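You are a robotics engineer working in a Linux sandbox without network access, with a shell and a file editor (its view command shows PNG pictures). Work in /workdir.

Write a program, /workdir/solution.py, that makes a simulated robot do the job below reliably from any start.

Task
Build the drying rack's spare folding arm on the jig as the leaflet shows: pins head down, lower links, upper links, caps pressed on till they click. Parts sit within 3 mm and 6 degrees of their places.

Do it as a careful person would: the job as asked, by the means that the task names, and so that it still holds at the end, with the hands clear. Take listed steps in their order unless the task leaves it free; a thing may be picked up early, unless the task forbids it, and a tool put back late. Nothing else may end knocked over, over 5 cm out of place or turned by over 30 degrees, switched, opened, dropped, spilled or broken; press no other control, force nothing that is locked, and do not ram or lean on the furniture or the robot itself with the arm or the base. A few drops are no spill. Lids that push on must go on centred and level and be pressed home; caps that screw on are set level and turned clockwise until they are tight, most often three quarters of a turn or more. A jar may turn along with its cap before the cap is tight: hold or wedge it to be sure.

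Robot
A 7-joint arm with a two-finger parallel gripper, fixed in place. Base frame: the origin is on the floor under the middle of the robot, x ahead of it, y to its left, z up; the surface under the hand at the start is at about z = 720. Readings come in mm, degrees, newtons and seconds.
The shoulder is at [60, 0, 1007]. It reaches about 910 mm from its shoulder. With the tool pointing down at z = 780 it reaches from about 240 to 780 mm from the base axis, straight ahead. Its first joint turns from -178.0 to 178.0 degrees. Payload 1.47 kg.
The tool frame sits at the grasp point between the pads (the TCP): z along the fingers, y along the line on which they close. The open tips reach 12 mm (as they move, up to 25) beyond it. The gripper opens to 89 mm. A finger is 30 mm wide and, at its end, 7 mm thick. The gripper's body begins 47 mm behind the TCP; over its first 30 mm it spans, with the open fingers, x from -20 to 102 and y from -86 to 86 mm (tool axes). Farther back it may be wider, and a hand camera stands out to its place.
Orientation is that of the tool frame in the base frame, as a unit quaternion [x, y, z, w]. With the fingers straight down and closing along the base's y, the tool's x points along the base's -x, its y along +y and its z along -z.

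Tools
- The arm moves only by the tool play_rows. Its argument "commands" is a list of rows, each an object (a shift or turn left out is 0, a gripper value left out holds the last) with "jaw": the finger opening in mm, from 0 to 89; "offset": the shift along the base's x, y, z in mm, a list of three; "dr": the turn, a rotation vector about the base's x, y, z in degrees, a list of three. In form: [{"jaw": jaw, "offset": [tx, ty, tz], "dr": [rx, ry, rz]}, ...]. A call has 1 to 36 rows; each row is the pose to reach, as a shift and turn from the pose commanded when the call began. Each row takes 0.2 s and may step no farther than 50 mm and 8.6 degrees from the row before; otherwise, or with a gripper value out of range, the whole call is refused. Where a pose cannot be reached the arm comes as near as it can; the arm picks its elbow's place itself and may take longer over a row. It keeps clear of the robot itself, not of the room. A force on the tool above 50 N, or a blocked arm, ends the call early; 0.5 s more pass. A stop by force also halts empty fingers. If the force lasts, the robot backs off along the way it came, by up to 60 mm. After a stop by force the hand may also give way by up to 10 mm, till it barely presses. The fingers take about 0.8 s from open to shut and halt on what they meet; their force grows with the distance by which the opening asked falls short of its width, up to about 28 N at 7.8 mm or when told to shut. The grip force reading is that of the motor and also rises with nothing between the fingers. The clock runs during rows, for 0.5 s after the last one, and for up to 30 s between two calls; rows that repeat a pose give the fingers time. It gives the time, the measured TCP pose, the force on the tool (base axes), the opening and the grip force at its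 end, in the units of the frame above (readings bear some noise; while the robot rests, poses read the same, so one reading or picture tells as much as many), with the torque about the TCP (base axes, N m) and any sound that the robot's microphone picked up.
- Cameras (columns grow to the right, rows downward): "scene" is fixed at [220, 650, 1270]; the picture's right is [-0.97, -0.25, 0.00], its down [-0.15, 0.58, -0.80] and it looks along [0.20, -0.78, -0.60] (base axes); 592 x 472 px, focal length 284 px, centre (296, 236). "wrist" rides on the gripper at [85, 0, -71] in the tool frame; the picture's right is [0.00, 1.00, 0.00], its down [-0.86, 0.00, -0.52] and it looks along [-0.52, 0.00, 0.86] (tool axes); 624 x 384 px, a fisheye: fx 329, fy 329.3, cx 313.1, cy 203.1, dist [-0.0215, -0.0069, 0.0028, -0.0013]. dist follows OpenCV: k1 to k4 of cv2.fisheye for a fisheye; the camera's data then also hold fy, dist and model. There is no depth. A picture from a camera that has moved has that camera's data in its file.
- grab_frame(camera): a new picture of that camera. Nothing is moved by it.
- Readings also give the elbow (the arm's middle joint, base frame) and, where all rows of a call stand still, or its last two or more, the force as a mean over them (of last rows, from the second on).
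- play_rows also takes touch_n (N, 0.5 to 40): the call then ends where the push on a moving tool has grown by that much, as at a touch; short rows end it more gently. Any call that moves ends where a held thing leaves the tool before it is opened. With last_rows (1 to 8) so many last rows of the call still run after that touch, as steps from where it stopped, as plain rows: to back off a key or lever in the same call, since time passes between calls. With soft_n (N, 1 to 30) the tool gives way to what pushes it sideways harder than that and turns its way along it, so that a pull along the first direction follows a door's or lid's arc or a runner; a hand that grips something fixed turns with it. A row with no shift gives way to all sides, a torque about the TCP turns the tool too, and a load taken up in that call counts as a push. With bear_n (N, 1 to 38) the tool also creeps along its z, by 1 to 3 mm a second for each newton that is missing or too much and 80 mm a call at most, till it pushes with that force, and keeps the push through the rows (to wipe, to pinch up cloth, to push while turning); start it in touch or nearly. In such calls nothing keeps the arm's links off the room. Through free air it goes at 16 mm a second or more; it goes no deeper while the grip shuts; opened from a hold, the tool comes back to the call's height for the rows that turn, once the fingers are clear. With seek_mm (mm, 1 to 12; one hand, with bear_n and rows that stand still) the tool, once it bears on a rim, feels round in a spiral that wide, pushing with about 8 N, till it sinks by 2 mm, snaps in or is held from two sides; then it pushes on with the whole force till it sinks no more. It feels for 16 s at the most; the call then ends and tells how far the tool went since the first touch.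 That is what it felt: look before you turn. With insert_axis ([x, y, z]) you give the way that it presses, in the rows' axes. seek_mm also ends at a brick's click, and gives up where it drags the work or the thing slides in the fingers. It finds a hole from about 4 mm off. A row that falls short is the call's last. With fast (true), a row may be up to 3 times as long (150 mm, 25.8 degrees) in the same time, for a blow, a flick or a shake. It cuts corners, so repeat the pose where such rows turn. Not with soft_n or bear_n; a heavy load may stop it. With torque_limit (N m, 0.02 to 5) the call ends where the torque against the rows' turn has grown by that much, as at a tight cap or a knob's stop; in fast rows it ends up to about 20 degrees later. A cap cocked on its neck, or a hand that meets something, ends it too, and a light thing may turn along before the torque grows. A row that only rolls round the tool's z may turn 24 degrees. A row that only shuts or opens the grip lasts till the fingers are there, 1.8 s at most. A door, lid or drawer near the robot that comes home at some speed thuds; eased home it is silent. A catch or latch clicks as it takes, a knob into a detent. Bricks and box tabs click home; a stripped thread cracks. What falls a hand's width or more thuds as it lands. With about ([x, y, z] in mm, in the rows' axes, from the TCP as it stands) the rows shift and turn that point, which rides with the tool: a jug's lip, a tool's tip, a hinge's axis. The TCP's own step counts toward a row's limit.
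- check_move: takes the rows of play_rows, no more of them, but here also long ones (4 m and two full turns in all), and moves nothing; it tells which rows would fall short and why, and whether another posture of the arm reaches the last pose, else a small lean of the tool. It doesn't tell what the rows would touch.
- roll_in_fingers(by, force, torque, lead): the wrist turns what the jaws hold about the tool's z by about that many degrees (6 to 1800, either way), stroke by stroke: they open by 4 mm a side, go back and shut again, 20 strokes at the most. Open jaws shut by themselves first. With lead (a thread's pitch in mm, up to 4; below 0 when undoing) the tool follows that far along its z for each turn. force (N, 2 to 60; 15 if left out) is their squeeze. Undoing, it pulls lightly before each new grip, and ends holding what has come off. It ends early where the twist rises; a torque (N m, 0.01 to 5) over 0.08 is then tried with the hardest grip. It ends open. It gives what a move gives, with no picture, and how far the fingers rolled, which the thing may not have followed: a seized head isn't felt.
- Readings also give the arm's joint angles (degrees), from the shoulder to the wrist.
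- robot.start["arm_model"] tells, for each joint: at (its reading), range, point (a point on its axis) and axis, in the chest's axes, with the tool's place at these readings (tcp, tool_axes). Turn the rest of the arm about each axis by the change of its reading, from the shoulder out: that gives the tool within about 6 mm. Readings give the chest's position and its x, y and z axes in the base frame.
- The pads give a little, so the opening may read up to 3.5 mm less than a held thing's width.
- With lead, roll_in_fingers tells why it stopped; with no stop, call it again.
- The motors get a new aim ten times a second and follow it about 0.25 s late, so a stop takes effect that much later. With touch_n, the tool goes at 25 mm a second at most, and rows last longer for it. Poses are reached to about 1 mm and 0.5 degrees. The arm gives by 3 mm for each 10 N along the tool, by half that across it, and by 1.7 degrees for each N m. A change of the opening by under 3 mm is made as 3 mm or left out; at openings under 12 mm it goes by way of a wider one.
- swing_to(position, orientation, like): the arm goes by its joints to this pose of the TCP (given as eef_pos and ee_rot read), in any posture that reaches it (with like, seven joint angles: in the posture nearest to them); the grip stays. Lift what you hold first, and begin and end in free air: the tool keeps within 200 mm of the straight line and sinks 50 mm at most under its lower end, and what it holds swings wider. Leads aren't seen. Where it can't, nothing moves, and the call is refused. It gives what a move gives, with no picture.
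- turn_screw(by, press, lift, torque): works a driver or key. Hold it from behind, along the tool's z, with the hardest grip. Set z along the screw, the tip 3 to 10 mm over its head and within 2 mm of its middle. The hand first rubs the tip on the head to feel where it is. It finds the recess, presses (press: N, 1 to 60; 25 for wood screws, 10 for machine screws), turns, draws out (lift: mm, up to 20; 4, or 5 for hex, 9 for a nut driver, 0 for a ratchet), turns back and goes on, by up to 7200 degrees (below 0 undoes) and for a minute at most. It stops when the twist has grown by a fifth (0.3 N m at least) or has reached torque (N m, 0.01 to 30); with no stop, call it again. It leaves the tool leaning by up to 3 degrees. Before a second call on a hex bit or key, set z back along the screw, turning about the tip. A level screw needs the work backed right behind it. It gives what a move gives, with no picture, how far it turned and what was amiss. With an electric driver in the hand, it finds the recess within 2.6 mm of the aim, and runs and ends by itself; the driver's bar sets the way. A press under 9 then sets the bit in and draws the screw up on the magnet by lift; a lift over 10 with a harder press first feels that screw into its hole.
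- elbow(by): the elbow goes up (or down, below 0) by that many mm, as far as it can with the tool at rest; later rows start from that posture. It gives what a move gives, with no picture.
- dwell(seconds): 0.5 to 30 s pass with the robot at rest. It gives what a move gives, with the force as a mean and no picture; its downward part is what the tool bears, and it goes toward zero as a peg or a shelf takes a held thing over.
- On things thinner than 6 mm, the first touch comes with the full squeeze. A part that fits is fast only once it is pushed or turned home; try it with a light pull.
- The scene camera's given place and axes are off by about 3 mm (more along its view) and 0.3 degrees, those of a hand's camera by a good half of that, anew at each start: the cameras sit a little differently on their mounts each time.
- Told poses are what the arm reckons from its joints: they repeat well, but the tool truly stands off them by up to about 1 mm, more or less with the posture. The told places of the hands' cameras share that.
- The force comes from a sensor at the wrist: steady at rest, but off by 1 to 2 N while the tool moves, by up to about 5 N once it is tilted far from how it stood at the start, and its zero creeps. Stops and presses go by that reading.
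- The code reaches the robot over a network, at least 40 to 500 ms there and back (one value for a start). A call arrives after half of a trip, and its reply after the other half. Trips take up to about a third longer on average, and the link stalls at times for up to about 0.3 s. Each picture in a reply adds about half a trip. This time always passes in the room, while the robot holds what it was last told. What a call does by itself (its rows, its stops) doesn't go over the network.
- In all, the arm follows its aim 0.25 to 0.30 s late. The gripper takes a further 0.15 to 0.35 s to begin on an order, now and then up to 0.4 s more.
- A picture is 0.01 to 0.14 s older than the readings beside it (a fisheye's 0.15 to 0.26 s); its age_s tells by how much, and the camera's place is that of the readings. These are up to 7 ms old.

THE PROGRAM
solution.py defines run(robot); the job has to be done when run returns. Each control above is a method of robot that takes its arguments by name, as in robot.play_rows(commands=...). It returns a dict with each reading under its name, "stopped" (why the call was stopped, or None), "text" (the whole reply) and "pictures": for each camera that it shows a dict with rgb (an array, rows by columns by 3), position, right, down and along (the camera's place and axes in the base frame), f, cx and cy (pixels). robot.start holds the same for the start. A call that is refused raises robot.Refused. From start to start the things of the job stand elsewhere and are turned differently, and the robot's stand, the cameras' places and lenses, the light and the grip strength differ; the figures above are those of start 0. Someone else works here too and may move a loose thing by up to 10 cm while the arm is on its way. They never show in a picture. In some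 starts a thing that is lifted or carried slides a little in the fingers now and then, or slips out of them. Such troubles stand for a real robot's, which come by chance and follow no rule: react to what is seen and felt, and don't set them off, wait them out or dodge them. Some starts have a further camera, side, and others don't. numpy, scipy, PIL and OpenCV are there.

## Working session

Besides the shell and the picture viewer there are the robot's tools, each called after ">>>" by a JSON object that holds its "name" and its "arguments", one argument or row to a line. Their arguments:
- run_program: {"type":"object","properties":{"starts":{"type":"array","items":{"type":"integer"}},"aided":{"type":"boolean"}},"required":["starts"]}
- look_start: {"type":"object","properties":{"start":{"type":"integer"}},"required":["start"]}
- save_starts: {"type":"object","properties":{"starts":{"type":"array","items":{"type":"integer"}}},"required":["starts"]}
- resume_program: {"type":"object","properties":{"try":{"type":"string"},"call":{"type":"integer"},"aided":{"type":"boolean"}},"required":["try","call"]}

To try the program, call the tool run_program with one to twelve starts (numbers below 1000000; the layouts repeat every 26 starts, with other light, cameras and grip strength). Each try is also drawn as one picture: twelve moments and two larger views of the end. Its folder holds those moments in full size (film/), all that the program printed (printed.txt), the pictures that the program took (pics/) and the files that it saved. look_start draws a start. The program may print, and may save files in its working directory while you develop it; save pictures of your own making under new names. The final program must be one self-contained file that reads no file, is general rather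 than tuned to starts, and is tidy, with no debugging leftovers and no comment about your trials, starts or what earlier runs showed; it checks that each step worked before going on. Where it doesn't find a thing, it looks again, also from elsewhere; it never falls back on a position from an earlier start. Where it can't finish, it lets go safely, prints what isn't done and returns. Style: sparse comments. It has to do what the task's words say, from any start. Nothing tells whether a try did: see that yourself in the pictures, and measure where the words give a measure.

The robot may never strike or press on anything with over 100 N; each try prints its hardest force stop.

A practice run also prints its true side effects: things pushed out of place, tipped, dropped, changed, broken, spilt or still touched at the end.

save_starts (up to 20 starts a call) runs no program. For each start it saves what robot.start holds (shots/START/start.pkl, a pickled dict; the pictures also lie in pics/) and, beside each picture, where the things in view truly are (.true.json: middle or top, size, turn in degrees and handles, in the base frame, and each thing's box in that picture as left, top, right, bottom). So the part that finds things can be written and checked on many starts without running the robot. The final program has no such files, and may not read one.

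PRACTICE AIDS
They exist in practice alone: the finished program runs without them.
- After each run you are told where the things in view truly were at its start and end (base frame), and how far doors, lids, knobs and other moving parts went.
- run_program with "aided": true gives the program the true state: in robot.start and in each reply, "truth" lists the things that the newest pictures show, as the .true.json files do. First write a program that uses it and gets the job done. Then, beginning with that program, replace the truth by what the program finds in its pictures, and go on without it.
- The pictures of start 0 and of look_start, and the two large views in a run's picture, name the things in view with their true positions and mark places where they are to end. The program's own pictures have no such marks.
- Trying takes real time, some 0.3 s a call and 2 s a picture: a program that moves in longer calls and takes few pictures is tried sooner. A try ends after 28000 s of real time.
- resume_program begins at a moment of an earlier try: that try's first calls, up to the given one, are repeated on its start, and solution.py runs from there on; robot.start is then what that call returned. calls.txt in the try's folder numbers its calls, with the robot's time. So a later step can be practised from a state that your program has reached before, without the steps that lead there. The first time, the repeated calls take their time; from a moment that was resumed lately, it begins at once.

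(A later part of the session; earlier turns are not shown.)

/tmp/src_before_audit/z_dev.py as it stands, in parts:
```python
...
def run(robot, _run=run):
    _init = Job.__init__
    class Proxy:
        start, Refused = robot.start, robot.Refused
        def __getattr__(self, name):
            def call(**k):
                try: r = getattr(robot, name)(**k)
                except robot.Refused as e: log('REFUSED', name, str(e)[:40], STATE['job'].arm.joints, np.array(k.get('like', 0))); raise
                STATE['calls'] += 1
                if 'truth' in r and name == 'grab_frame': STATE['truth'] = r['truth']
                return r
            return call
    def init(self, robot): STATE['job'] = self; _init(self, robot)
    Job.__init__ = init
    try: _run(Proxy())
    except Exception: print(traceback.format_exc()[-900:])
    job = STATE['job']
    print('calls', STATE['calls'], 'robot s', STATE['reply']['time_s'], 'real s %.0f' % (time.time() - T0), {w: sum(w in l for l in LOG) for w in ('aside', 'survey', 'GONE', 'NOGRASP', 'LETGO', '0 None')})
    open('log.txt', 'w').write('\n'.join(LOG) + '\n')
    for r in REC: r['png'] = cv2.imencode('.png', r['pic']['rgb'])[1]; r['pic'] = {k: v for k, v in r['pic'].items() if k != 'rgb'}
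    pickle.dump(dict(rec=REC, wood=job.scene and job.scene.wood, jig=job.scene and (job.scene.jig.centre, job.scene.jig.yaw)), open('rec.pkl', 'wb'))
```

>>> {"name": "run_program", "arguments": {
  "starts": [78,79,81,83,89,95],
  "aided": true
}}

```text
start 78: the program ran to its end; ended at 565 s after 310 calls; force stops 0; side effects: none; picture: runs/026_start78/film.png
truly, at the start (base frame, mm): pivot pin middle [477.0, 273.0, 742.0], turned 90.0 degrees; pivot pin middle [529.0, 203.0, 742.0], turned 11.0 degrees; pivot pin middle [371.0, -247.0, 733.0], turned 127.0 degrees; pivot pin middle [529.0, -210.0, 742.0], turned 78.0 degrees; flat link middle [591.0, 312.0, 743.0], turned -95.0 degrees; flat link middle [578.0, -275.0, 743.0], turned -90.0 degrees; flat link middle [646.0, 307.0, 743.0], turned -95.0 degrees; flat link middle [633.0, -275.0, 743.0], turned -90.0 degrees; pin cap middle [447.0, 330.0, 727.0], turned -22.0 degrees; pin cap middle [555.0, 360.0, 736.0], turned 127.0 degrees; pin cap middle [527.0, -351.0, 736.0], turned -136.0 degrees; pin cap middle [463.0, -266.0, 736.0], turned 15.0 degrees; blue parts board middle [558.0, -275.0, 730.0], turned -90.0 degrees; link jig middle [538.0, 20.0, 736.0], turned -90.0 degrees
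truly, at the end (base frame, mm): pivot pin middle [593.0, 20.0, 759.0], turned -10.0 degrees; pivot pin middle [483.0, 20.0, 759.0], turned 159.0 degrees; flat link middle [539.0, -41.0, 758.0], turned -46.0 degrees; flat link middle [539.0, 80.0, 754.0], turned -48.0 degrees; flat link middle [646.0, 307.0, 743.0], turned -95.0 degrees; flat link middle [594.0, -113.0, 745.0], turned -116.0 degrees; pin cap middle [463.0, -266.0, 736.0], turned 15.0 degrees; blue parts board middle [558.0, -275.0, 730.0], turned -90.0 degrees; link jig middle [538.0, 20.0, 736.0], turned -90.0 degrees
242   held link true-prior [-0.  -0.  -0.2] after [-0.  -0.  -0.2] tilt 180
^^^^^^^^^^^
  File "solution.py", line 1279, in fetch
    grasp = self.inspect(part, pinned_end)
  File "solution.py", line 1455, in g
    r = f(*a, **k); after(r, *a, **k); return r
                    ~~~~~^^^^^^^^^^^^
  File "solution.py", line 1503, in <lambda>
    spy(Job, 'inspect', lambda g, job, part, e: log('inspect', show(part), 'GONE' if part not in job.scene.loose else 'NOGRASP' if g is None else 'cost %.0f/%.0f yaw %.0f z %.1f open %d %s' % (g.cost, g.pinch.cost, g.yaw, g.position[2], g.opening, 'ready' * g.ready + 'tilted' * bool(g.pinch.tilt))))
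                                                                                                                                                                                                                                                        ~~~~~~~~^~~~~~~~~
TypeError: can't multiply sequence by non-int of type 'numpy.bool'

calls 310 robot s 564.4 real s 516 {'aside': 1, 'survey': 1, 'review': 4, 'GONE': 0, 'NOGRASP': 0, 'LETGO': 3, 'DROPPED': 0, 'install link False': 0}

start 79: the program ran to its end; ended at 803 s after 397 calls; force stops 0; side effects: none; picture: runs/026_start79/film.png
truly, at the start (base frame, mm): pivot pin middle [604.0, 141.0, 733.0], turned -179.0 degrees; pivot pin middle [446.0, 148.0, 733.0], turned -174.0 degrees; pivot pin middle [496.0, -414.0, 742.0], turned 20.0 degrees; pivot pin middle [445.0, -217.0, 733.0], turned -7.0 degrees; flat link middle [578.0, 265.0, 743.0], turned -90.0 degrees; flat link middle [578.0, -325.0, 743.0], turned -90.0 degrees; flat link middle [633.0, 265.0, 743.0], turned -90.0 degrees; flat link middle [633.0, -325.0, 743.0], turned -90.0 degrees; pin cap middle [445.0, 231.0, 727.0], turned 127.0 degrees; pin cap middle [483.0, 300.0, 736.0], turned -5.0 degrees; pin cap middle [430.0, -298.0, 727.0], turned -164.0 degrees; pin cap middle [388.0, -345.0, 727.0], turned 167.0 degrees; blue parts board middle [558.0, -325.0, 730.0], turned -90.0 degrees; link jig middle [538.0, -30.0, 736.0], turned -90.0 degrees
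truly, at the end (base frame, mm): pivot pin middle [538.0, -90.0, 759.0], turned -174.0 degrees; pivot pin middle [539.0, 31.0, 760.0], turned 49.0 degrees; pivot pin middle [593.0, -30.0, 759.0], turned 17.0 degrees; flat link middle [538.0, -89.0, 754.0], turned -47.0 degrees; flat link middle [539.0, 30.0, 755.0], turned -48.0 degrees; flat link middle [595.0, 94.0, 748.0], turned -109.0 degrees; flat link middle [539.0, 31.0, 763.0], turned -133.0 degrees; pin cap middle [445.0, 231.0, 727.0], turned 127.0 degrees; pin cap middle [483.0, 300.0, 736.0], turned -5.0 degrees; green parts board middle [558.0, 265.0, 730.0], turned -90.0 degrees; link jig middle [538.0, -30.0, 736.0], turned -90.0 degrees; folding arm leaflet middle [815.0, 327.0, 853.0], turned -91.0 degrees; blue t-shirt middle [589.0, 563.0, 752.0], its own corners (two of the hem, then the upper outer ends) [[593.0, 484.0, 721.0], [585.0, 556.0, 721.0], [687.0, 612.0, 721.0], [512.0, 508.0, 721.0]], the middle of its top edge [611.0, 647.0, 725.0], 20% lying open
^^^^^^^^^^^
  File "solution.py", line 1279, in fetch
    grasp = self.inspect(part, pinned_end)
  File "solution.py", line 1455, in g
    r = f(*a, **k); after(r, *a, **k); return r
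                    ~~~~~^^^^^^^^^^^^
  File "solution.py", line 1503, in <lambda>
    spy(Job, 'inspect', lambda g, job, part, e: log('inspect', show(part), 'GONE' if part not in job.scene.loose else 'NOGRASP' if g is None else 'cost %.0f/%.0f yaw %.0f z %.1f open %d %s' % (g.cost, g.pinch.cost, g.yaw, g.position[2], g.opening, 'ready' * g.ready + 'tilted' * bool(g.pinch.tilt))))
                                                                                                                                                                                                                                                        ~~~~~~~~^~~~~~~~~
TypeError: can't multiply sequence by non-int of type 'numpy.bool'

calls 397 robot s 801.8 real s 709 {'aside': 2, 'survey': 1, 'review': 6, 'GONE': 0, 'NOGRASP': 0, 'LETGO': 4, 'DROPPED': 0, 'install link False': 0}

start 81: the program ran to its end; ended at 1457 s after 891 calls; force stops 0; side effects: none; picture: runs/026_start81/film.png
truly, at the start (base frame, mm): pivot pin middle [556.0, 437.0, 742.0], turned -121.0 degrees; pivot pin middle [446.0, 243.0, 733.0], turned 100.0 degrees; pivot pin middle [307.0, -248.0, 733.0], turned -91.0 degrees; pivot pin middle [538.0, -402.0, 733.0], turned -46.0 degrees; flat link middle [600.0, 324.0, 743.0], turned -100.0 degrees; flat link middle [578.0, -275.0, 743.0], turned -90.0 degrees; flat link middle [655.0, 314.0, 743.0], turned -100.0 degrees; flat link middle [633.0, -275.0, 743.0], turned -90.0 degrees; pin cap middle [450.0, 366.0, 727.0], turned -170.0 degrees; pin cap middle [524.0, 249.0, 736.0], turned 64.0 degrees; pin cap middle [446.0, -260.0, 727.0], turned -99.0 degrees; pin cap middle [532.0, -256.0, 736.0], turned 78.0 degrees; link jig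 middle [538.0, 20.0, 736.0], turned -90.0 degrees; blue parts board middle [558.0, -275.0, 730.0], turned -90.0 degrees; green parts board middle [581.0, 327.0, 730.0], turned -100.0 degrees
truly, at the end (base frame, mm): pivot pin middle [538.0, -40.0, 759.0], turned -150.0 degrees; flat link middle [538.0, -40.0, 759.0], turned -133.0 degrees; flat link middle [538.0, 80.0, 754.0], turned -47.0 degrees; flat link middle [538.0, -40.0, 754.0], turned -47.0 degrees; flat link middle [538.0, 80.0, 759.0], turned -133.0 degrees; pin cap middle [538.0, 80.0, 770.0], turned -11.0 degrees; pin cap middle [516.0, 115.0, 764.0], turned 58.0 degrees; pin cap middle [355.0, 32.0, 727.0], turned -33.0 degrees; pin cap middle [593.0, 20.0, 770.0], turned 69.0 degrees; link jig middle [538.0, 20.0, 736.0], turned -90.0 degrees; blue parts board middle [558.0, -275.0, 730.0], turned -90.0 degrees; green parts board middle [581.0, 327.0, 730.0], turned -100.0 degrees
77   held pin true-prior [0.8 0.2 2.5] after [0.8 0.2 2.5] tilt 0
Not done: cap 3, cap 4 (a part or the jig is nowhere to be seen).
calls 891 robot s 1457.1 real s 1566 {'aside': 2, 'survey': 9, 'review': 13, 'GONE': 16, 'NOGRASP': 2, 'LETGO': 6, 'DROPPED': 1, 'install link False': 0}

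start 83: the program ran to its end; ended at 819 s after 435 calls; force stops 0; side effects: none; picture: runs/026_start83/film.png
truly, at the start (base frame, mm): pivot pin middle [557.0, 292.0, 742.0], turned 63.0 degrees; pivot pin middle [495.0, 170.0, 733.0], turned 39.0 degrees; pivot pin middle [566.0, -402.0, 742.0], turned 32.0 degrees; pivot pin middle [653.0, -217.0, 742.0], turned -5.0 degrees; flat link middle [628.0, 265.0, 743.0], turned -90.0 degrees; flat link middle [628.0, -329.0, 743.0], turned -90.0 degrees; flat link middle [683.0, 265.0, 743.0], turned -90.0 degrees; flat link middle [683.0, -329.0, 743.0], turned -90.0 degrees; pin cap middle [518.0, 245.0, 736.0], turned 153.0 degrees; pin cap middle [521.0, 348.0, 736.0], turned 139.0 degrees; pin cap middle [419.0, -330.0, 727.0], turned 87.0 degrees; pin cap middle [515.0, -318.0, 736.0], turned 124.0 degrees; blue parts board middle [608.0, -329.0, 730.0], turned -90.0 degrees; link jig middle [588.0, -30.0, 736.0], turned -90.0 degrees
truly, at the end (base frame, mm): pivot pin middle [588.0, 30.0, 759.0], turned 40.0 degrees; pivot pin middle [589.0, -90.0, 759.0], turned 39.0 degrees; pivot pin middle [533.0, -31.0, 759.0], turned 72.0 degrees; pivot pin middle [643.0, -30.0, 759.0], turned 103.0 degrees; flat link middle [589.0, 30.0, 755.0], turned -48.0 degrees; flat link middle [588.0, 30.0, 762.0], turned -131.0 degrees; flat link middle [589.0, -90.0, 757.0], turned -47.0 degrees; flat link middle [619.0, -205.0, 741.0], turned -122.0 degrees; pin cap middle [419.0, -330.0, 727.0], turned 87.0 degrees; pin cap middle [515.0, -318.0, 736.0], turned 124.0 degrees; blue parts board middle [608.0, -329.0, 730.0], turned -90.0 degrees; link jig middle [588.0, -30.0, 736.0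], turned -90.0 degrees
^^^^^^^^^^^
  File "solution.py", line 1279, in fetch
    grasp = self.inspect(part, pinned_end)
  File "solution.py", line 1455, in g
    r = f(*a, **k); after(r, *a, **k); return r
                    ~~~~~^^^^^^^^^^^^
  File "solution.py", line 1503, in <lambda>
    spy(Job, 'inspect', lambda g, job, part, e: log('inspect', show(part), 'GONE' if part not in job.scene.loose else 'NOGRASP' if g is None else 'cost %.0f/%.0f yaw %.0f z %.1f open %d %s' % (g.cost, g.pinch.cost, g.yaw, g.position[2], g.opening, 'ready' * g.ready + 'tilted' * bool(g.pinch.tilt))))
                                                                                                                                                                                                                                                        ~~~~~~~~^~~~~~~~~
TypeError: can't multiply sequence by non-int of type 'numpy.bool'

calls 434 robot s 818.4 real s 718 {'aside': 3, 'survey': 1, 'review': 6, 'GONE': 0, 'NOGRASP': 0, 'LETGO': 5, 'DROPPED': 0, 'install link False': 0}

start 89: the program ran to its end; ended at 627 s after 347 calls; force stops 0; side effects: none; picture: runs/026_start89/film.png
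truly, at the start (base frame, mm): pivot pin middle [446.0, 276.0, 733.0], turned -158.0 degrees; pivot pin middle [667.0, 195.0, 733.0], turned -62.0 degrees; pivot pin middle [334.0, -330.0, 733.0], turned -72.0 degrees; pivot pin middle [668.0, -203.0, 733.0], turned 110.0 degrees; flat link middle [578.0, 265.0, 743.0], turned -90.0 degrees; flat link middle [569.0, -346.0, 743.0], turned -88.0 degrees; flat link middle [633.0, 265.0, 743.0], turned -90.0 degrees; flat link middle [624.0, -344.0, 743.0], turned -88.0 degrees; pin cap middle [461.0, 224.0, 736.0], turned 106.0 degrees; pin cap middle [673.0, 250.0, 727.0], turned 162.0 degrees; pin cap middle [534.0, -399.0, 736.0], turned -154.0 degrees; pin cap middle [491.0, -412.0, 736.0], turned -32.0 degrees; link jig middle [538.0, -30.0, 736.0], turned -90.0 degrees; blue parts board middle [549.0, -346.0, 730.0], turned -88.0 degrees
truly, at the end (base frame, mm): pivot pin middle [538.0, -90.0, 759.0], turned -156.0 degrees; pivot pin middle [483.0, -30.0, 759.0], turned 129.0 degrees; pivot pin middle [538.0, 30.0, 759.0], turned 166.0 degrees; pivot pin middle [593.0, -30.0, 759.0], turned 130.0 degrees; flat link middle [538.0, 30.0, 754.0], turned -47.0 degrees; flat link middle [569.0, -346.0, 743.0], turned -88.0 degrees; flat link middle [538.0, -90.0, 757.0], turned -48.0 degrees; flat link middle [576.0, -107.0, 753.0], turned -136.0 degrees; pin cap middle [461.0, 224.0, 736.0], turned 106.0 degrees; link jig middle [538.0, -30.0, 736.0], turned -90.0 degrees; blue parts board middle [549.0, -346.0, 730.0], turned -88.0 degrees; green parts board middle [558.0, 265.0, 730.0], turned -90.0 degrees; folding arm leaflet middle [822.0, 303.0, 853.0], turned -91.0 degrees
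^^^^^^^^^^^
  File "solution.py", line 1279, in fetch
    grasp = self.inspect(part, pinned_end)
  File "solution.py", line 1455, in g
    r = f(*a, **k); after(r, *a, **k); return r
                    ~~~~~^^^^^^^^^^^^
  File "solution.py", line 1503, in <lambda>
    spy(Job, 'inspect', lambda g, job, part, e: log('inspect', show(part), 'GONE' if part not in job.scene.loose else 'NOGRASP' if g is None else 'cost %.0f/%.0f yaw %.0f z %.1f open %d %s' % (g.cost, g.pinch.cost, g.yaw, g.position[2], g.opening, 'ready' * g.ready + 'tilted' * bool(g.pinch.tilt))))
                                                                                                                                                                                                                                                        ~~~~~~~~^~~~~~~~~
TypeError: can't multiply sequence by non-int of type 'numpy.bool'

calls 347 robot s 626.7 real s 573 {'aside': 3, 'survey': 1, 'review': 4, 'GONE': 0, 'NOGRASP': 0, 'LETGO': 3, 'DROPPED': 0, 'install link False': 0}

start 95: the program ran to its end; ended at 2263 s after 1332 calls; force stops 0; side effects: none; picture: runs/026_start95/film.png
truly, at the start (base frame, mm): pivot pin middle [569.0, 284.0, 742.0], turned -7.0 degrees; pivot pin middle [721.0, 139.0, 733.0], turned 2.0 degrees; pivot pin middle [394.0, -309.0, 733.0], turned -55.0 degrees; pivot pin middle [524.0, -232.0, 742.0], turned -64.0 degrees; flat link middle [628.0, 265.0, 743.0], turned -90.0 degrees; flat link middle [625.0, -317.0, 743.0], turned -93.0 degrees; flat link middle [683.0, 265.0, 743.0], turned -90.0 degrees; flat link middle [680.0, -319.0, 743.0], turned -93.0 degrees; pin cap middle [636.0, 408.0, 727.0], turned -110.0 degrees; pin cap middle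 [494.0, 199.0, 727.0], turned 27.0 degrees; pin cap middle [586.0, -371.0, 736.0], turned -21.0 degrees; pin cap middle [517.0, -402.0, 736.0], turned 5.0 degrees; link jig middle [588.0, -30.0, 736.0], turned -90.0 degrees; blue parts board middle [605.0, -316.0, 730.0], turned -93.0 degrees
truly, at the end (base frame, mm): pivot pin middle [533.0, -30.0, 759.0], turned -15.0 degrees; flat link middle [588.0, 30.0, 759.0], turned -132.0 degrees; flat link middle [588.0, 30.0, 754.0], turned -47.0 degrees; flat link middle [588.0, -90.0, 754.0], turned -47.0 degrees; flat link middle [588.0, -89.0, 759.0], turned -133.0 degrees; pin cap middle [553.0, -86.0, 747.0], turned 133.0 degrees; pin cap middle [589.0, 30.0, 770.0], turned 27.0 degrees; pin cap middle [588.0, -90.0, 770.0], turned -113.0 degrees; pin cap middle [644.0, -30.0, 770.0], turned 45.0 degrees; link jig middle [588.0, -30.0, 736.0], turned -90.0 degrees; blue parts board middle [605.0, -316.0, 730.0], turned -93.0 degrees; green parts board middle [608.0, 265.0, 730.0], turned -90.0 degrees
454   held link true-prior [-0.9  0.8 -0. ] after [-0.9  0.8 -0. ] tilt 180
963   held cap true-prior [ 0.3 -0.1 -3.5] after [ 0.3 -0.1 -3.5] tilt 0
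Not done: cap 4 (a part or the jig is nowhere to be seen).
calls 1331 robot s 2263.3 real s 2247 {'aside': 9, 'survey': 9, 'review': 18, 'GONE': 4, 'NOGRASP': 40, 'LETGO': 6, 'DROPPED': 4, 'install link False': 0}
```

```bash
cd /workdir && sed -i "s/'ready' \* g.ready/'ready' * bool(g.ready)/; s/traceback.format_exc()\[-900:\]/traceback.format_exc()[-500:]/" src/z_dev.py && cut -c1-118 runs/026_start81/log.txt | grep -v "lower\|jig \[\|held\|push\|seek" | awk '$1>395' | head -42; echo; cut -c1-118 runs/026_start95/log.txt | grep "LETGO cap\|DROPPED\|inspect cap" | head -12
```

```text
396 review pins [1, 1, 1, 1] missing [0, 0, 0]
396     cap [583.3 -51.8 745. ] t0 y0 s0.59 (err [-0.7  0.2  0. ] T0)
402 inspect cap [583.7 -51.9 745. ] t0 y0 s0.61 (err [-0.3  0.1  0. ] T0) cost 18/0 yaw 30 z 766.0 open 28 ready
408   take cap 18.80 [-9.2  0.  21.2]
421   install cap True
430 inspect cap [523.7 249.4 736. ] t0 y0 s0.65 (err [-0.3  0.4  0. ] T0) cost 0/0 yaw 30 z 757.0 open 34 ready
436   take cap 18.80 [-0.3  0.  21.3]
437 LETGO cap t 0.90 [535.7  96.6 825. ]
452 review pins [1, 1, 1, 1] missing [0, 0, 0]
452     cap [470.3 -55.4 747.4] t90 y19 s0.15 (err [-122.7  -75.4  -22.6] T0)
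458 inspect cap [467.4 -54.6 730.3] t61 y1 s0.21 (err [-125.6  -74.6  -39.7] T0) NOGRASP
464 inspect cap [468.3 -61.1 731.2] t90 y94 s0.28 (err [-124.7  -81.1  -38.8] T0) NOGRASP
470 inspect cap [468.3 -61.1 731.2] t90 y94 s0.28 (err [-124.7  -81.1  -38.8] T0) GONE
479 inspect cap [448.7 365.9 727. ] t0 y0 s0.51 (err [-1.3 -0.1  0. ] T0) cost 0/0 yaw 200 z 748.0 open 34 ready
485   take cap 18.80 [-0.   0.  20.8]
497   install cap True
505   verify cap True
518   press_home True
527 inspect cap [ 446.2 -260.   727. ] t0 y0 s0.50 (err [0.2 0.  0. ] T0) cost 5/0 yaw 0 z 748.0 open 34 ready
533   take cap 18.80 [ 9.   0.  21.1]
534 LETGO cap t 0.62 [ 488.5 -125.7  824.8]
549 review pins [1, 1, 1, 1] missing [0, 0, 0]
549     cap [ 532.5 -146.8  730.6] t152 y-82 s0.37 (err [ 0.5 -0.8  3.6] T180)
549     cap [470.4 -55.2 747.4] t90 y19 s0.15 (err [-61.6  90.8  20.4] T180)
555 inspect cap [470.4 -55.2 747.4] t90 y19 s0.15 (err [-61.6  90.8  20.4] T180) GONE
566 inspect cap [ 532.2 -144.9  727. ] t180 y-180 s0.58 (err [0.2 1.1 0. ] T180) cost 60/60 yaw 270 z 755.0 open 28 ti
572   take cap 18.40 [-13.1   0.   24.4]
572   aside cap tilt 0.00 [356.   16.9 754.7]
581 inspect cap [356.4  30.  728.6] t155 y90 s0.58 (err [ 1.4 -2.   1.6] T180) GONE
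607     cap [470.1 -44.4 737.7] t90 y-21 s0.20 (err [115.1 -76.4  10.7] T180)
607     cap [517.6 136.1 747.4] t90 y49 s0.16 (err [  1.6  21.1 -16.6] T180)
619 review pins [1, 1, 1, 1] missing [0, 0, 0]
619     cap [470.4 -55.3 747.4] t90 y19 s0.15 (err [-122.6  -75.3  -22.6] T0)
625 inspect cap [470.4 -55.3 747.4] t90 y19 s0.15 (err [-122.6  -75.3  -22.6] T0) GONE
628 inspect cap [352.8  32.6 727. ] t180 y-180 s0.32 (err [-2.2  0.6  0. ] T180) GONE
651     cap [477.9 -65.  747.4] t90 y93 s0.17 (err [-115.1  -85.   -22.6] T0)
651     cap [475.7 -45.3 747.4] t90 y58 s0.16 (err [-117.3  -65.3  -22.6] T0)
663 review pins [1, 1, 1, 1] missing [0, 0, 1]
666 inspect cap [352.5  32.2 727. ] t180 y-180 s0.32 (err [-2.5  0.2  0. ] T180) GONE
695     cap [471.3 -54.9 747.4] t90 y88 s0.22 (err [-121.7  -74.9  -22.6] T0)
707 review pins [1, 1, 1, 1] missing [0, 0, 0]
707     cap [470.5 -59.  747.4] t90 y28 s0.17 (err [-122.5  -79.   -22.6] T0)

324 DROPPED at [407.8   0.  766.5]
339 DROPPED at [487.5 -28.2 832.2]
494 DROPPED at [464.2 -64.4 825.2]
568 inspect cap [ 585.5 -370.6  736. ] t0 y0 s0.63 (err [-0.5  0.4  0. ] T0) cost 0/0 yaw 350 z 757.0 open 34 ready
575 LETGO cap t 0.48 [ 609.2 -207.   825.1]
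596 inspect cap [ 517.2 -402.   736. ] t0 y0 s0.65 cost 0/0 yaw 320 z 757.0 open 34 ready
624 inspect cap [494.3 199.9 727. ] t0 y0 s0.50 (err [0.3 0.9 0. ] T0) cost 4/0 yaw 0 z 748.0 open 34 ready
650 inspect cap [635.5 408.5 727. ] t180 y-180 s0.51 (err [-0.5  0.5  0. ] T180) cost 12/0 yaw 270 z 747.5 open 34 
668 inspect cap [406.9 -21.9 729.4] t90 y-80 s0.23 cost 0/0 yaw -80 z 746.9 open 34 
687 inspect cap [408.8 -25.4 727. ] t0 y0 s0.41 cost 0/0 yaw 0 z 748.0 open 34 ready
694 LETGO cap t 0.84 [559.1 -78.8 825. ]
715 inspect cap [553.3 -85.2 747.4] t90 y-127 s0.40 NOGRASP
```

```bash
cd /workdir && cat build.sh && wc -l src/* && cat src/a_head.py src/b_view.py
```

```text
#!/bin/bash
cd /workdir/src
cat a_head.py b_view.py c_find.py d_arm.py e_plan.py f_job.py > ../solution.py
[ "$1" = dev ] || [ "$1" = drop ] && cat z_dev.py >> ../solution.py
[ "$1" = drop ] && cat z_drop.py >> ../solution.py
python3 -m py_compile ../solution.py && wc -l ../solution.py
  146 src/a_head.py
  289 src/b_view.py
  333 src/c_find.py
  135 src/d_arm.py
  138 src/e_plan.py
  390 src/f_job.py
   99 src/z_dev.py
   21 src/z_drop.py
 1551 total
"""Builds the drying rack's spare folding arm on its jig: pins, lower links, upper links, caps.

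Lengths are in mm and angles in degrees, in the base frame unless named otherwise.
"""
from contextlib import suppress
from copy import copy
from dataclasses import dataclass, field
from itertools import product

import cv2
import numpy as np
from scipy import ndimage
from scipy.optimize import least_squares
from scipy.spatial.transform import Rotation

TABLE, BOARD_TOP, JIG_TOP, RAIL_TOP, SOCKET_TOP = 720., 729., 738., 741., 752.
SOCKET_DEPTH, SOCKET_OUTER, SOCKET_INNER = 6., 14., 8.5
SOCKETS = np.array([[55., 0, 0], [0, 60, 0], [0, -60, 0], [-55, 0, 0]])
JIG_HALF, BOARD_HALF = (80., 150.), (100., 115.)
RAILS, RAIL_HALF = np.array([[48., 53, 12], [48, -53, 12]]), (46., 4.5)
PITCH, LINK_HALF, LINK_THICK, LINK_HOLE = 81.4, 10., 5., 4.5
PIN, SUNK_PIN, CAP, LINK = 'pin', 'pin in its socket', 'cap', 'link'
# Coaxial cylinders (from, to, radius), measured from the middle along the axis that points up when assembled.
SHAPES = {PIN: [(-13., -7., 7.9), (-7., 13., 3.9)], SUNK_PIN: [(-7.2, -7., 7.9), (-7., 13., 3.9)],
          CAP: [(-7., 7., 9.4)]}
# Resting poses (tilt, height of the middle).
STANDING, LYING = {PIN: (0., 13.), CAP: (0., 7.)}, {PIN: (103., 5.8), CAP: (90., 9.4)}
GRIP_WIDTH = {PIN: 7.8, CAP: 18.8, LINK: 20.}
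# How far above its seat a part may stop and still be surely on its way in.
ENGAGED = {PIN: 3.5, CAP: 4., LINK: 6.}
# The least scores for a blob and for a fitted outline to count as a part.
SPOT, FIT = {PIN: .2, CAP: .12}, {PIN: .12, CAP: .15, LINK: .45}

PAD_HALF, PAD_REACH = 15., 25.
# A finger's thickness, and how far behind its tip it has it.
FINGER = ((0, 0), (7, 0), (13.5, 8), (14, 21), (30, 36))
HOVER = 825.
# The arm's give in mm per newton, and the forces on a cap that is held and on one that is pressed from above.
GIVE, HELD_FORCE, FULL_FORCE = .55, 21., 41.
UP = np.array([0., 0, 1])


class Trouble(Exception):
    """The job can't go on."""


class Blocked(Trouble):
    """The arm can't get to where it should."""


class Dropped(Exception):
    """The held part has left the fingers."""


def unit(v):
    v = np.asarray(v, float)
    return v / np.maximum(np.linalg.norm(v, axis=-1, keepdims=True), 1e-9)


def turn(vector):
    return Rotation.from_rotvec(np.radians(vector)).as_matrix()


def heading(yaw):
    a = np.radians(yaw)
    return np.stack([np.cos(a), np.sin(a), 0 * a], -1)


def yaw_of(v):
    return float(np.degrees(np.arctan2(v[1], v[0])))


def angle(a, b):
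    return float(np.degrees(np.arccos(np.clip(unit(a) @ unit(b), -1, 1))))


def wrap(a):
    return (a + 180) % 360 - 180


def apart(a, b):
    return float(np.hypot(a[0] - b[0], a[1] - b[1]))


def at(p, z):
    return np.array([p[0], p[1], z], float)


def hand(yaw, tilt=0.):
    """Fingers down with the camera towards yaw; a positive tilt raises the camera's side."""
    return turn([0, 0, yaw]) @ turn([0, -tilt, 0]) @ np.diag([1., -1, -1])


def disc(radius):
    return cv2.getStructuringElement(cv2.MORPH_ELLIPSE, (2 * radius + 1,) * 2)


def box_points(xs, ys, zs):
    return np.stack(np.meshgrid(xs, ys, zs), -1).reshape(-1, 3).astype(float)


@dataclass(eq=False)
class Part:
    """A pin, cap or link. A link's centre lies on its top face and its axis points to its square end."""
    kind: str
    centre: np.ndarray
    axis: np.ndarray
    score: float = 0.
    missed: list = field(default_factory=list)

    @property
    def tilt(self):
        return angle(self.axis, UP)

    def moved(self, rotation, shift):
        return Part(self.kind, rotation @ self.centre + shift, rotation @ self.axis, self.score, self.missed)

    def from_middle_line(self, point):
        """How far a point is from a link's middle line, seen from above."""
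        return Plate(self.centre, yaw_of(self.axis), (PITCH, 0)).distance(point)

    def hull(self, up=UP):
        """Points on the part's edges."""
        if self.kind == LINK:
            local = box_points(np.linspace(-1, 1, 15) * (PITCH + LINK_HALF), [-LINK_HALF, LINK_HALF], [0, -LINK_THICK])
        else:
            local = np.concatenate([np.c_[np.full(16, end), radius * heading(np.arange(16) * 22.5)[:, :2]]
                                    for low, high, radius in SHAPES[self.kind] for end in np.linspace(low, high, 3)])
        side = unit(np.cross(up + [1e-3, 2e-3, 0], self.axis))
        return self.centre + local @ np.array([self.axis, side, np.cross(self.axis, side)])


@dataclass
class Plate:
    """A level rectangle, its corners rounded outwards by radius."""
    centre: np.ndarray
    yaw: float = 0.
    half: tuple = (0., 0.)
    radius: float = 0.

    def place(self, local):
        return self.centre + np.asarray(local) @ turn([0, 0, self.yaw]).T

    def distance(self, points):
        local = (points - self.centre) @ turn([0, 0, self.yaw])
        return np.linalg.norm(np.maximum(abs(local[..., :2]) - self.half, 0), axis=-1) - self.radius
class View:
    """A wrist picture as log colours (yellow, red, light, white), read at points in the room."""

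    def __init__(self, picture, tcp, rotation, opening, mount):
        self.picture, self.tcp, self.rotation, self.mount = picture, tcp, rotation, mount
        self.axes = np.array([picture['right'], picture['down'], picture['along']], float)
        rgb = cv2.GaussianBlur(picture['rgb'].astype(np.float32), (0, 0), .7)
        r, g, b = np.moveaxis(np.log(rgb + 6), 2, 0)
        self.colour = np.dstack([(r + g) / 2 - b, r - g, (r + g + b) / 3, np.minimum(np.minimum(r, g), b)])
        self.gleam = (rgb[..., :2].min(2) > 200) & (rgb[..., 1] > rgb[..., 2] + 6)
        self.clear = np.zeros(rgb.shape[:2], np.uint8)
        self.mask_hand(opening)

    @property
    def eye(self):
        return self.picture['position'] + self.mount[:3] @ self.axes

    def mask_hand(self, opening):
        height, width = self.clear.shape
        rows, cols = np.ogrid[2:height - 2, 2:width - 2]
        self.clear[2:-2, 2:-2] = np.hypot(cols - width / 2, rows - height / 2) < .54 * width
        reach = PAD_REACH - max(0., opening - 20) ** 2.4 / 2050
        for side in (-1, 1):
            for thick, low, high in ((9, 2, -22), (16, -19, -45), (36, -32, -60)):
                ys = side * (opening / 2 + np.array([-2, thick]))
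                self.hide(self.tcp + box_points([-17, 17], ys, [reach + low, reach + high]) @ self.rotation.T)

    def hide(self, corners):
        cv2.fillConvexPoly(self.clear, cv2.convexHull(self.project(corners).astype(np.int32)), 0)

    def without(self, links):
        """The same view with these links blanked out."""
        view = copy(self)
        view.clear = self.clear.copy()
        for link in links:
            hull = link.hull()
            for station in np.linspace(-PITCH, PITCH, 6):
                view.hide(hull[abs((hull - link.centre) @ link.axis - station) < 27])
        view.clear = cv2.erode(view.clear, disc(2))
        return view

    def project(self, points):
        pic = self.picture
        c = ((points - self.eye) @ (self.axes.T @ turn(self.mount[3:]))).astype(np.float32)
        radius = np.maximum(np.hypot(c[..., 0], c[..., 1]), 1e-6)
        t = np.minimum(np.arctan2(radius, c[..., 2]), 1.4)
        k, t2 = [float(d) for d in pic['dist']], t * t
        scale = t * (1 + t2 * (k[0] + t2 * (k[1] + t2 * (k[2] + t2 * k[3])))) / radius
        return np.stack([pic['f'] * scale * c[..., 0] + pic['cx'] - .5,
                         pic['fy'] * scale * c[..., 1] + pic['cy'] - .5], -1)

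    def read(self, points, image=None):
        """The image's values at rows of points, and whether each point can be seen."""
        pixels = self.project(points).astype(np.float32)
        values = cv2.remap(self.colour if image is None else image, pixels, None, cv2.INTER_LINEAR,
                           borderMode=cv2.BORDER_REPLICATE)
        return values, cv2.remap(self.clear, pixels, None, cv2.INTER_NEAREST) > 0

    def brass(self, wood):
        """How much each pixel is brass, its rim being judged against what lies behind it."""
        yellow = self.colour[..., 0] - wood[0]
        yellow[self.gleam & (cv2.dilate(yellow, disc(7)) > .25)] = .4
        behind = cv2.erode(np.minimum(yellow, 0), disc(2))
        core = cv2.dilate((yellow > .2).astype(np.float32), disc(2))
        share = np.clip((yellow - behind - .05) / (.3 - behind), 0, 1) * core
        return cv2.morphologyEx(share.astype(np.float32), cv2.MORPH_CLOSE, disc(2))


class Grid:
    """A level raster of the work area."""

    def __init__(self, low, high, step):
        self.low, self.step = np.array(low[:2], float), step
        xs, ys = (np.arange(low[i], high[i], step) for i in (0, 1))
        self.xy = np.stack(np.meshgrid(xs, ys, indexing='ij'), -1)

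    def points(self, z):
        return np.dstack([self.xy, np.full(self.xy.shape[:2], z)])

    def lookup(self, image, points):
        index = np.rint((points[..., :2] - self.low) / self.step).astype(int)
        return image[np.clip(index[..., 0], 0, image.shape[0] - 1), np.clip(index[..., 1], 0, image.shape[1] - 1)]

    def ring(self, inner, outer):
        n = int(outer / self.step) + 1
        r = np.hypot(*np.ogrid[-n:n + 1, -n:n + 1]) * self.step
        return ((r >= inner) & (r <= outer)).astype(np.uint8)

    def mean(self, image, inner, outer):
        kernel = self.ring(inner, outer).astype(np.float32)
        return cv2.filter2D(image, -1, kernel / kernel.sum())

    def box_mean(self, image, yaw, xs, ys):
        n = int(np.hypot(max(map(abs, xs)), max(map(abs, ys))) / self.step) + 1
        x, y, _ = np.moveaxis(np.dstack(np.mgrid[-n:n + 1, -n:n + 1, 0:1]) * self.step @ turn([0, 0, yaw]), 2, 0)
        kernel = ((x >= xs[0]) & (x <= xs[1]) & (y >= ys[0]) & (y <= ys[1])).astype(np.float32)
        return cv2.filter2D(image, -1, kernel / kernel.sum())

    def peaks(self, score, least, spacing):
        tops = (score >= cv2.dilate(score, self.ring(0, spacing))) & (score > least)
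        return sorted(zip(score[tops], self.xy[tops]), key=lambda peak: -peak[0])


def climb(score, start, spread, reach, rounds=10, count=120):
    """Maximises score(poses, reach) by a shrinking random search; reach is the edge probe's length."""
    rng = np.random.default_rng(0)
    best, spread = np.array(start, float), np.array(spread, float)
    for probe in np.geomspace(*reach, rounds):
        poses = best + rng.normal(size=(count, len(best))) * spread
        poses[0] = best
        elite = poses[np.argsort(-score(poses, probe))[:count // 10]]
        best, spread = elite.mean(0), .3 * spread + .7 * elite.std(0)
    return best, float(score(best[None], reach[1])[0])


def edges(view, points, normals, reach, image=None):
    """How well the picture shows an edge at these points with their outward normals, and which can be seen.
    Inside lies something pale, or whatever is high in the given image."""
    inner, seen_inner = view.read(points - reach * normals, image)
    outer, seen_outer = view.read(points + reach * normals, image)
    step = inner - outer
    if image is None:
        size = np.sqrt(4 * step[..., 0] ** 2 + 6 * step[..., 1] ** 2 + step[..., 2] ** 2)
        step = size / (size + .2) * np.where(step[..., 3] > -.02, 1, .35)
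    return step, seen_inner & seen_outer


def round_outline(kind, centres, axes, eye):
    """Outlines of pins or caps, as seen from eye."""
    centres, axes = centres[:, None], unit(axes)[:, None]
    sight = unit(eye - centres)
    facing = (sight * axes).sum(-1, keepdims=True)
    near = unit(sight - facing * axes + 1e-6)
    across, along = np.cross(axes, near), unit(axes - facing * sight + 1e-6)
    side_on = np.sqrt(np.maximum(1 - facing ** 2, 1e-6))
    phi = np.radians(np.linspace(-80, 80, 9))[:, None]
    arc = np.hypot(np.cos(phi), facing * np.sin(phi)) * np.pi / 9
    pieces = []
    for n, (low, high, radius) in enumerate(SHAPES[kind]):
        found = []
        for end, height in ((-1, low), (1, high))[n:]:
            rim = radius - 1.1 * n
            for half in (1, -1) if kind == CAP else (1,):
                radial = np.sin(phi) * across - half * np.where(end * facing > 0, 1, -1) * np.cos(phi) * near
                normal = unit(half * end * np.cos(phi) * along + abs(facing) * np.sin(phi) * across)
                shown = 1 if half == 1 else np.clip(3 * end * facing, 0, .7)
                found.append((centres + height * axes + rim * radial, normal, rim * arc * shown))
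        heights = np.linspace(low + 1, high - 1 - 2 * n, int((high - low) / 2.5))[:, None]
        for side in (-1, 1):
            line = centres + heights * axes + side * radius * across
            found.append((line, np.broadcast_to(side * across, line.shape), 2.5 * side_on + 0 * heights))
        points, normals, weights = (np.concatenate(item, 1) for item in zip(*found))
        for low, high, radius in SHAPES[kind][:n] + SHAPES[kind][n + 1:]:
            offset = points + .5 * normals - centres
            a, b = (offset * along).sum(-1, keepdims=True), (offset * across).sum(-1, keepdims=True)
            beyond = (a - np.clip(a, low * side_on, high * side_on)) / np.maximum(abs(facing), .05)
            weights = weights * (np.hypot(beyond, b) > radius)
        pieces.append((points, normals, weights[..., 0]))
    return [np.concatenate(item, 1) for item in zip(*pieces)]


def circle(centre, radius, count, pale=1, span=(0, 360)):
    """Flat outlines are rows of point, normal (away from the pale side) and height of the wall below."""
    normals = heading(np.linspace(*span, count, endpoint=False) + (span[1] - span[0]) / count / 2)
    return np.c_[np.asarray(centre) + radius * normals, pale * normals, np.zeros(count)]


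def segment(a, b, normal, count, wall=0.):
    return np.c_[np.linspace(a, b, count), np.tile([*normal, wall], (count, 1))]


def slab(half, z, wall):
    x, y = half
    return np.vstack([segment([s * x, 5 - y, z], [s * x, y - 5, z], [-s, 0, 0], 16, wall) for s in (-1, 1)]
                     + [segment([5 - x, s * y, z], [x - 5, s * y, z], [0, -s, 0], 16, wall) for s in (-1, 1)])


def socket_outline(centre):
    return np.vstack([circle(centre, SOCKET_OUTER, 20), circle(centre, SOCKET_INNER, 12, -1)])


JIG_OUTLINE = np.vstack([socket_outline(s) for s in SOCKETS] + [slab(JIG_HALF, JIG_TOP - SOCKET_TOP, JIG_TOP - TABLE)])
BOARD_OUTLINE = slab(BOARD_HALF, 0, BOARD_TOP - TABLE)
LINK_EDGES = np.vstack(
    [segment([-PITCH, s * LINK_HALF, 0], [PITCH, s * LINK_HALF, 0], [0, s, 0], 20) for s in (-1, 1)]
    + [circle([s * PITCH, 0, 0], LINK_HALF, 3, span=(70 - 90 * s, 110 - 90 * s)) for s in (-1, 1)])
LINK_OUTLINE = np.vstack([LINK_EDGES] + [circle([x, 0, 0], LINK_HOLE, 12, -1) for x in (-PITCH, 0, PITCH)])


def flat_score(views, outline):
    """Scores a flat outline at poses (x, y, z, yaw) or (x, y, z, yaw, rise of its x axis)."""
    def score(poses, reach):
        rise = poses[:, 4] if poses.shape[1] > 4 else 0 * poses[:, 3]
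        frames = Rotation.from_euler('yz', np.c_[-rise, poses[:, 3]], degrees=True).as_matrix().transpose(0, 2, 1)
        points, normals = poses[:, None, :3] + outline[:, :3] @ frames, outline[:, 3:6] @ frames
        found = []
        for view in views:
            walls = outline[:, 6:] * (((view.eye - points) * normals).sum(-1, keepdims=True) < 0)
            found.append(edges(view, points - walls * UP, normals, reach))
        step, seen = np.concatenate(found, 2)
        return (step * seen).sum(1) / np.maximum(seen.sum(1), .3 * seen.shape[1])
    return score


def round_score(views, kind, wood):
    images = [None if kind == CAP else view.brass(wood) for view in views]

    def score(poses, reach):
        total = 0
        for view, image in zip(views, images):
            points, normals, lengths = round_outline(kind, poses[:, :3], poses[:, 3:], view.eye)
            far = max(1., np.linalg.norm(poses[0, :3] - view.eye) / 220)
            step, seen = edges(view, points, normals, reach * far, image)
            total = total + ((step - .2) * seen * lengths).sum(1)
        return total / len(views) / (70 if kind == CAP else 60)
    return score


def fit_round(views, kind, near, wood, levels):
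    """The pose of the pin or cap near a point; it stands or lies unless it is seen from close by to lean on an edge."""
    score, rng = round_score(views, kind, wood), np.random.default_rng(0)
    may_lean = len(levels) > 1 and min(np.linalg.norm(view.eye - at(near, levels[-1])) for view in views) < 270
    fits = []
    for (tilt, height), count, tries, trust in ((STANDING[kind], 500, 1, 1), (LYING[kind], 2000, 3, 1),
                                                ((50, 13), 1500, 2, .88))[:2 + may_lean]:
        def posed(x):
            return np.c_[x[:, :3], heading(x[:, 3]) * np.sin(np.radians(tilt)) + UP * np.cos(np.radians(tilt))]
        x = np.c_[near[:2] + rng.normal(size=(count, 2)) * 5, rng.choice(levels, count) + height,
                  rng.uniform(0, 360, count)]
        x = x[np.argsort(-score(posed(x), 2.5))]
        for _ in range(tries):
            best, value = climb(lambda y, reach: score(posed(y), reach), x[0], [2, 2, 2, 12], (2.2, .7), 10, 80)
            fits.append((value * trust, posed(best[None])[0]))
            if tilt and may_lean:
                pose, value = climb(score, fits[-1][1], [1.] * 3 + [.13] * 3, (1.4, .7))
                fits.append((value * .88, pose))
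            x = x[abs(wrap(x[:, 3] - x[0, 3])) > 35]
    parts = [Part(kind, pose[:3], unit(pose[3:]), value) for value, pose in fits]
    part = max(parts, key=lambda part: part.score - (unevenness(views, part) if kind == CAP else 0))
    if kind == CAP and hole_evidence(views, part, 1) > hole_evidence(views, part, -1):
        part.axis = -part.axis
    return part


def unevenness(views, cap):
    """How much the light varies over a cap's face and along its wall, where a true pose shows hardly any change."""
    phi, total = np.radians(np.arange(-180, 180, 22.5))[:, None], 0.
    for view in views:
        sight = unit(view.eye - cap.centre)
        facing = sight @ cap.axis
        near = unit(sight - facing * cap.axis + 1e-6)
        radial = np.cos(phi) * near + np.sin(phi) * np.cross(cap.axis, near)
        face, _ = view.read(cap.centre + 7 * np.sign(facing) * cap.axis + np.multiply.outer([6, 7.5], radial))
        wall, _ = view.read(cap.centre + np.outer(np.linspace(-4.5, 4.5, 5), cap.axis)[:, None] + 9.4 * radial[6:11])
        total += facing ** 2 * face[..., 2].std() + (1 - facing ** 2) * wall[..., 2].std(0).mean()
    return total / len(views)


def hole_evidence(views, cap, end):
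    """Above zero if one end of a cap shows a dark middle, below if it shows a plain face."""
    axis = end * cap.axis
    high = unit(UP - axis[2] * axis) if abs(axis[2]) < .9 else unit(np.cross(axis, [1, 0, 0]))
    phi = np.radians(np.linspace(-70, 70, 9))[:, None]
    radial = np.cos(phi) * high + np.sin(phi) * np.cross(axis, high)
    evidence = 0.
    for view in views:
        colour, seen = view.read(cap.centre + 7 * axis + np.array([1., 2.2, 6, 7.2])[:, None, None] * radial)
        darkness = np.median(colour[2:, :, 2]) - np.median(colour[:2, :, 2])
        evidence += (darkness - .22) * max(unit(view.eye - cap.centre) @ axis - .2, 0) * seen.all()
    return evidence


def spot(view, kind, grid, wood, z=TABLE + 15):
    """A map of how much each place of the grid looks like a pin or a cap."""
    points = grid.points(z)
    colour, seen = view.read(points)
    seen = cv2.erode(seen.astype(np.uint8), grid.ring(0, 9)) * (np.linalg.norm(points - view.eye, axis=2) < 480)
    colour = colour - wood
    if kind == PIN:
        return grid.mean(np.clip(colour[..., 0] - .05, 0, .6), 0, 5) * seen
    colour[..., 3] = cv2.morphologyEx(np.ascontiguousarray(colour[..., 3]), cv2.MORPH_OPEN, grid.ring(0, 2.2))
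    face = grid.mean(colour, 4, 7)
    smooth = grid.mean(np.ascontiguousarray(colour[..., 3]), 0, 2.5)
    shifts = np.rint(heading(np.arange(0., 360, 30))[:, :2] * 16 / grid.step).astype(int)
    around = np.sort([np.roll(smooth, shift, (0, 1)) for shift in shifts], 0)[-3]
    tint = np.hypot(face[..., 0] + .2, 1.5 * (face[..., 1] + .1))
    return (face[..., 3] - around - 2 * np.maximum(tint - .12, 0)) * seen
```

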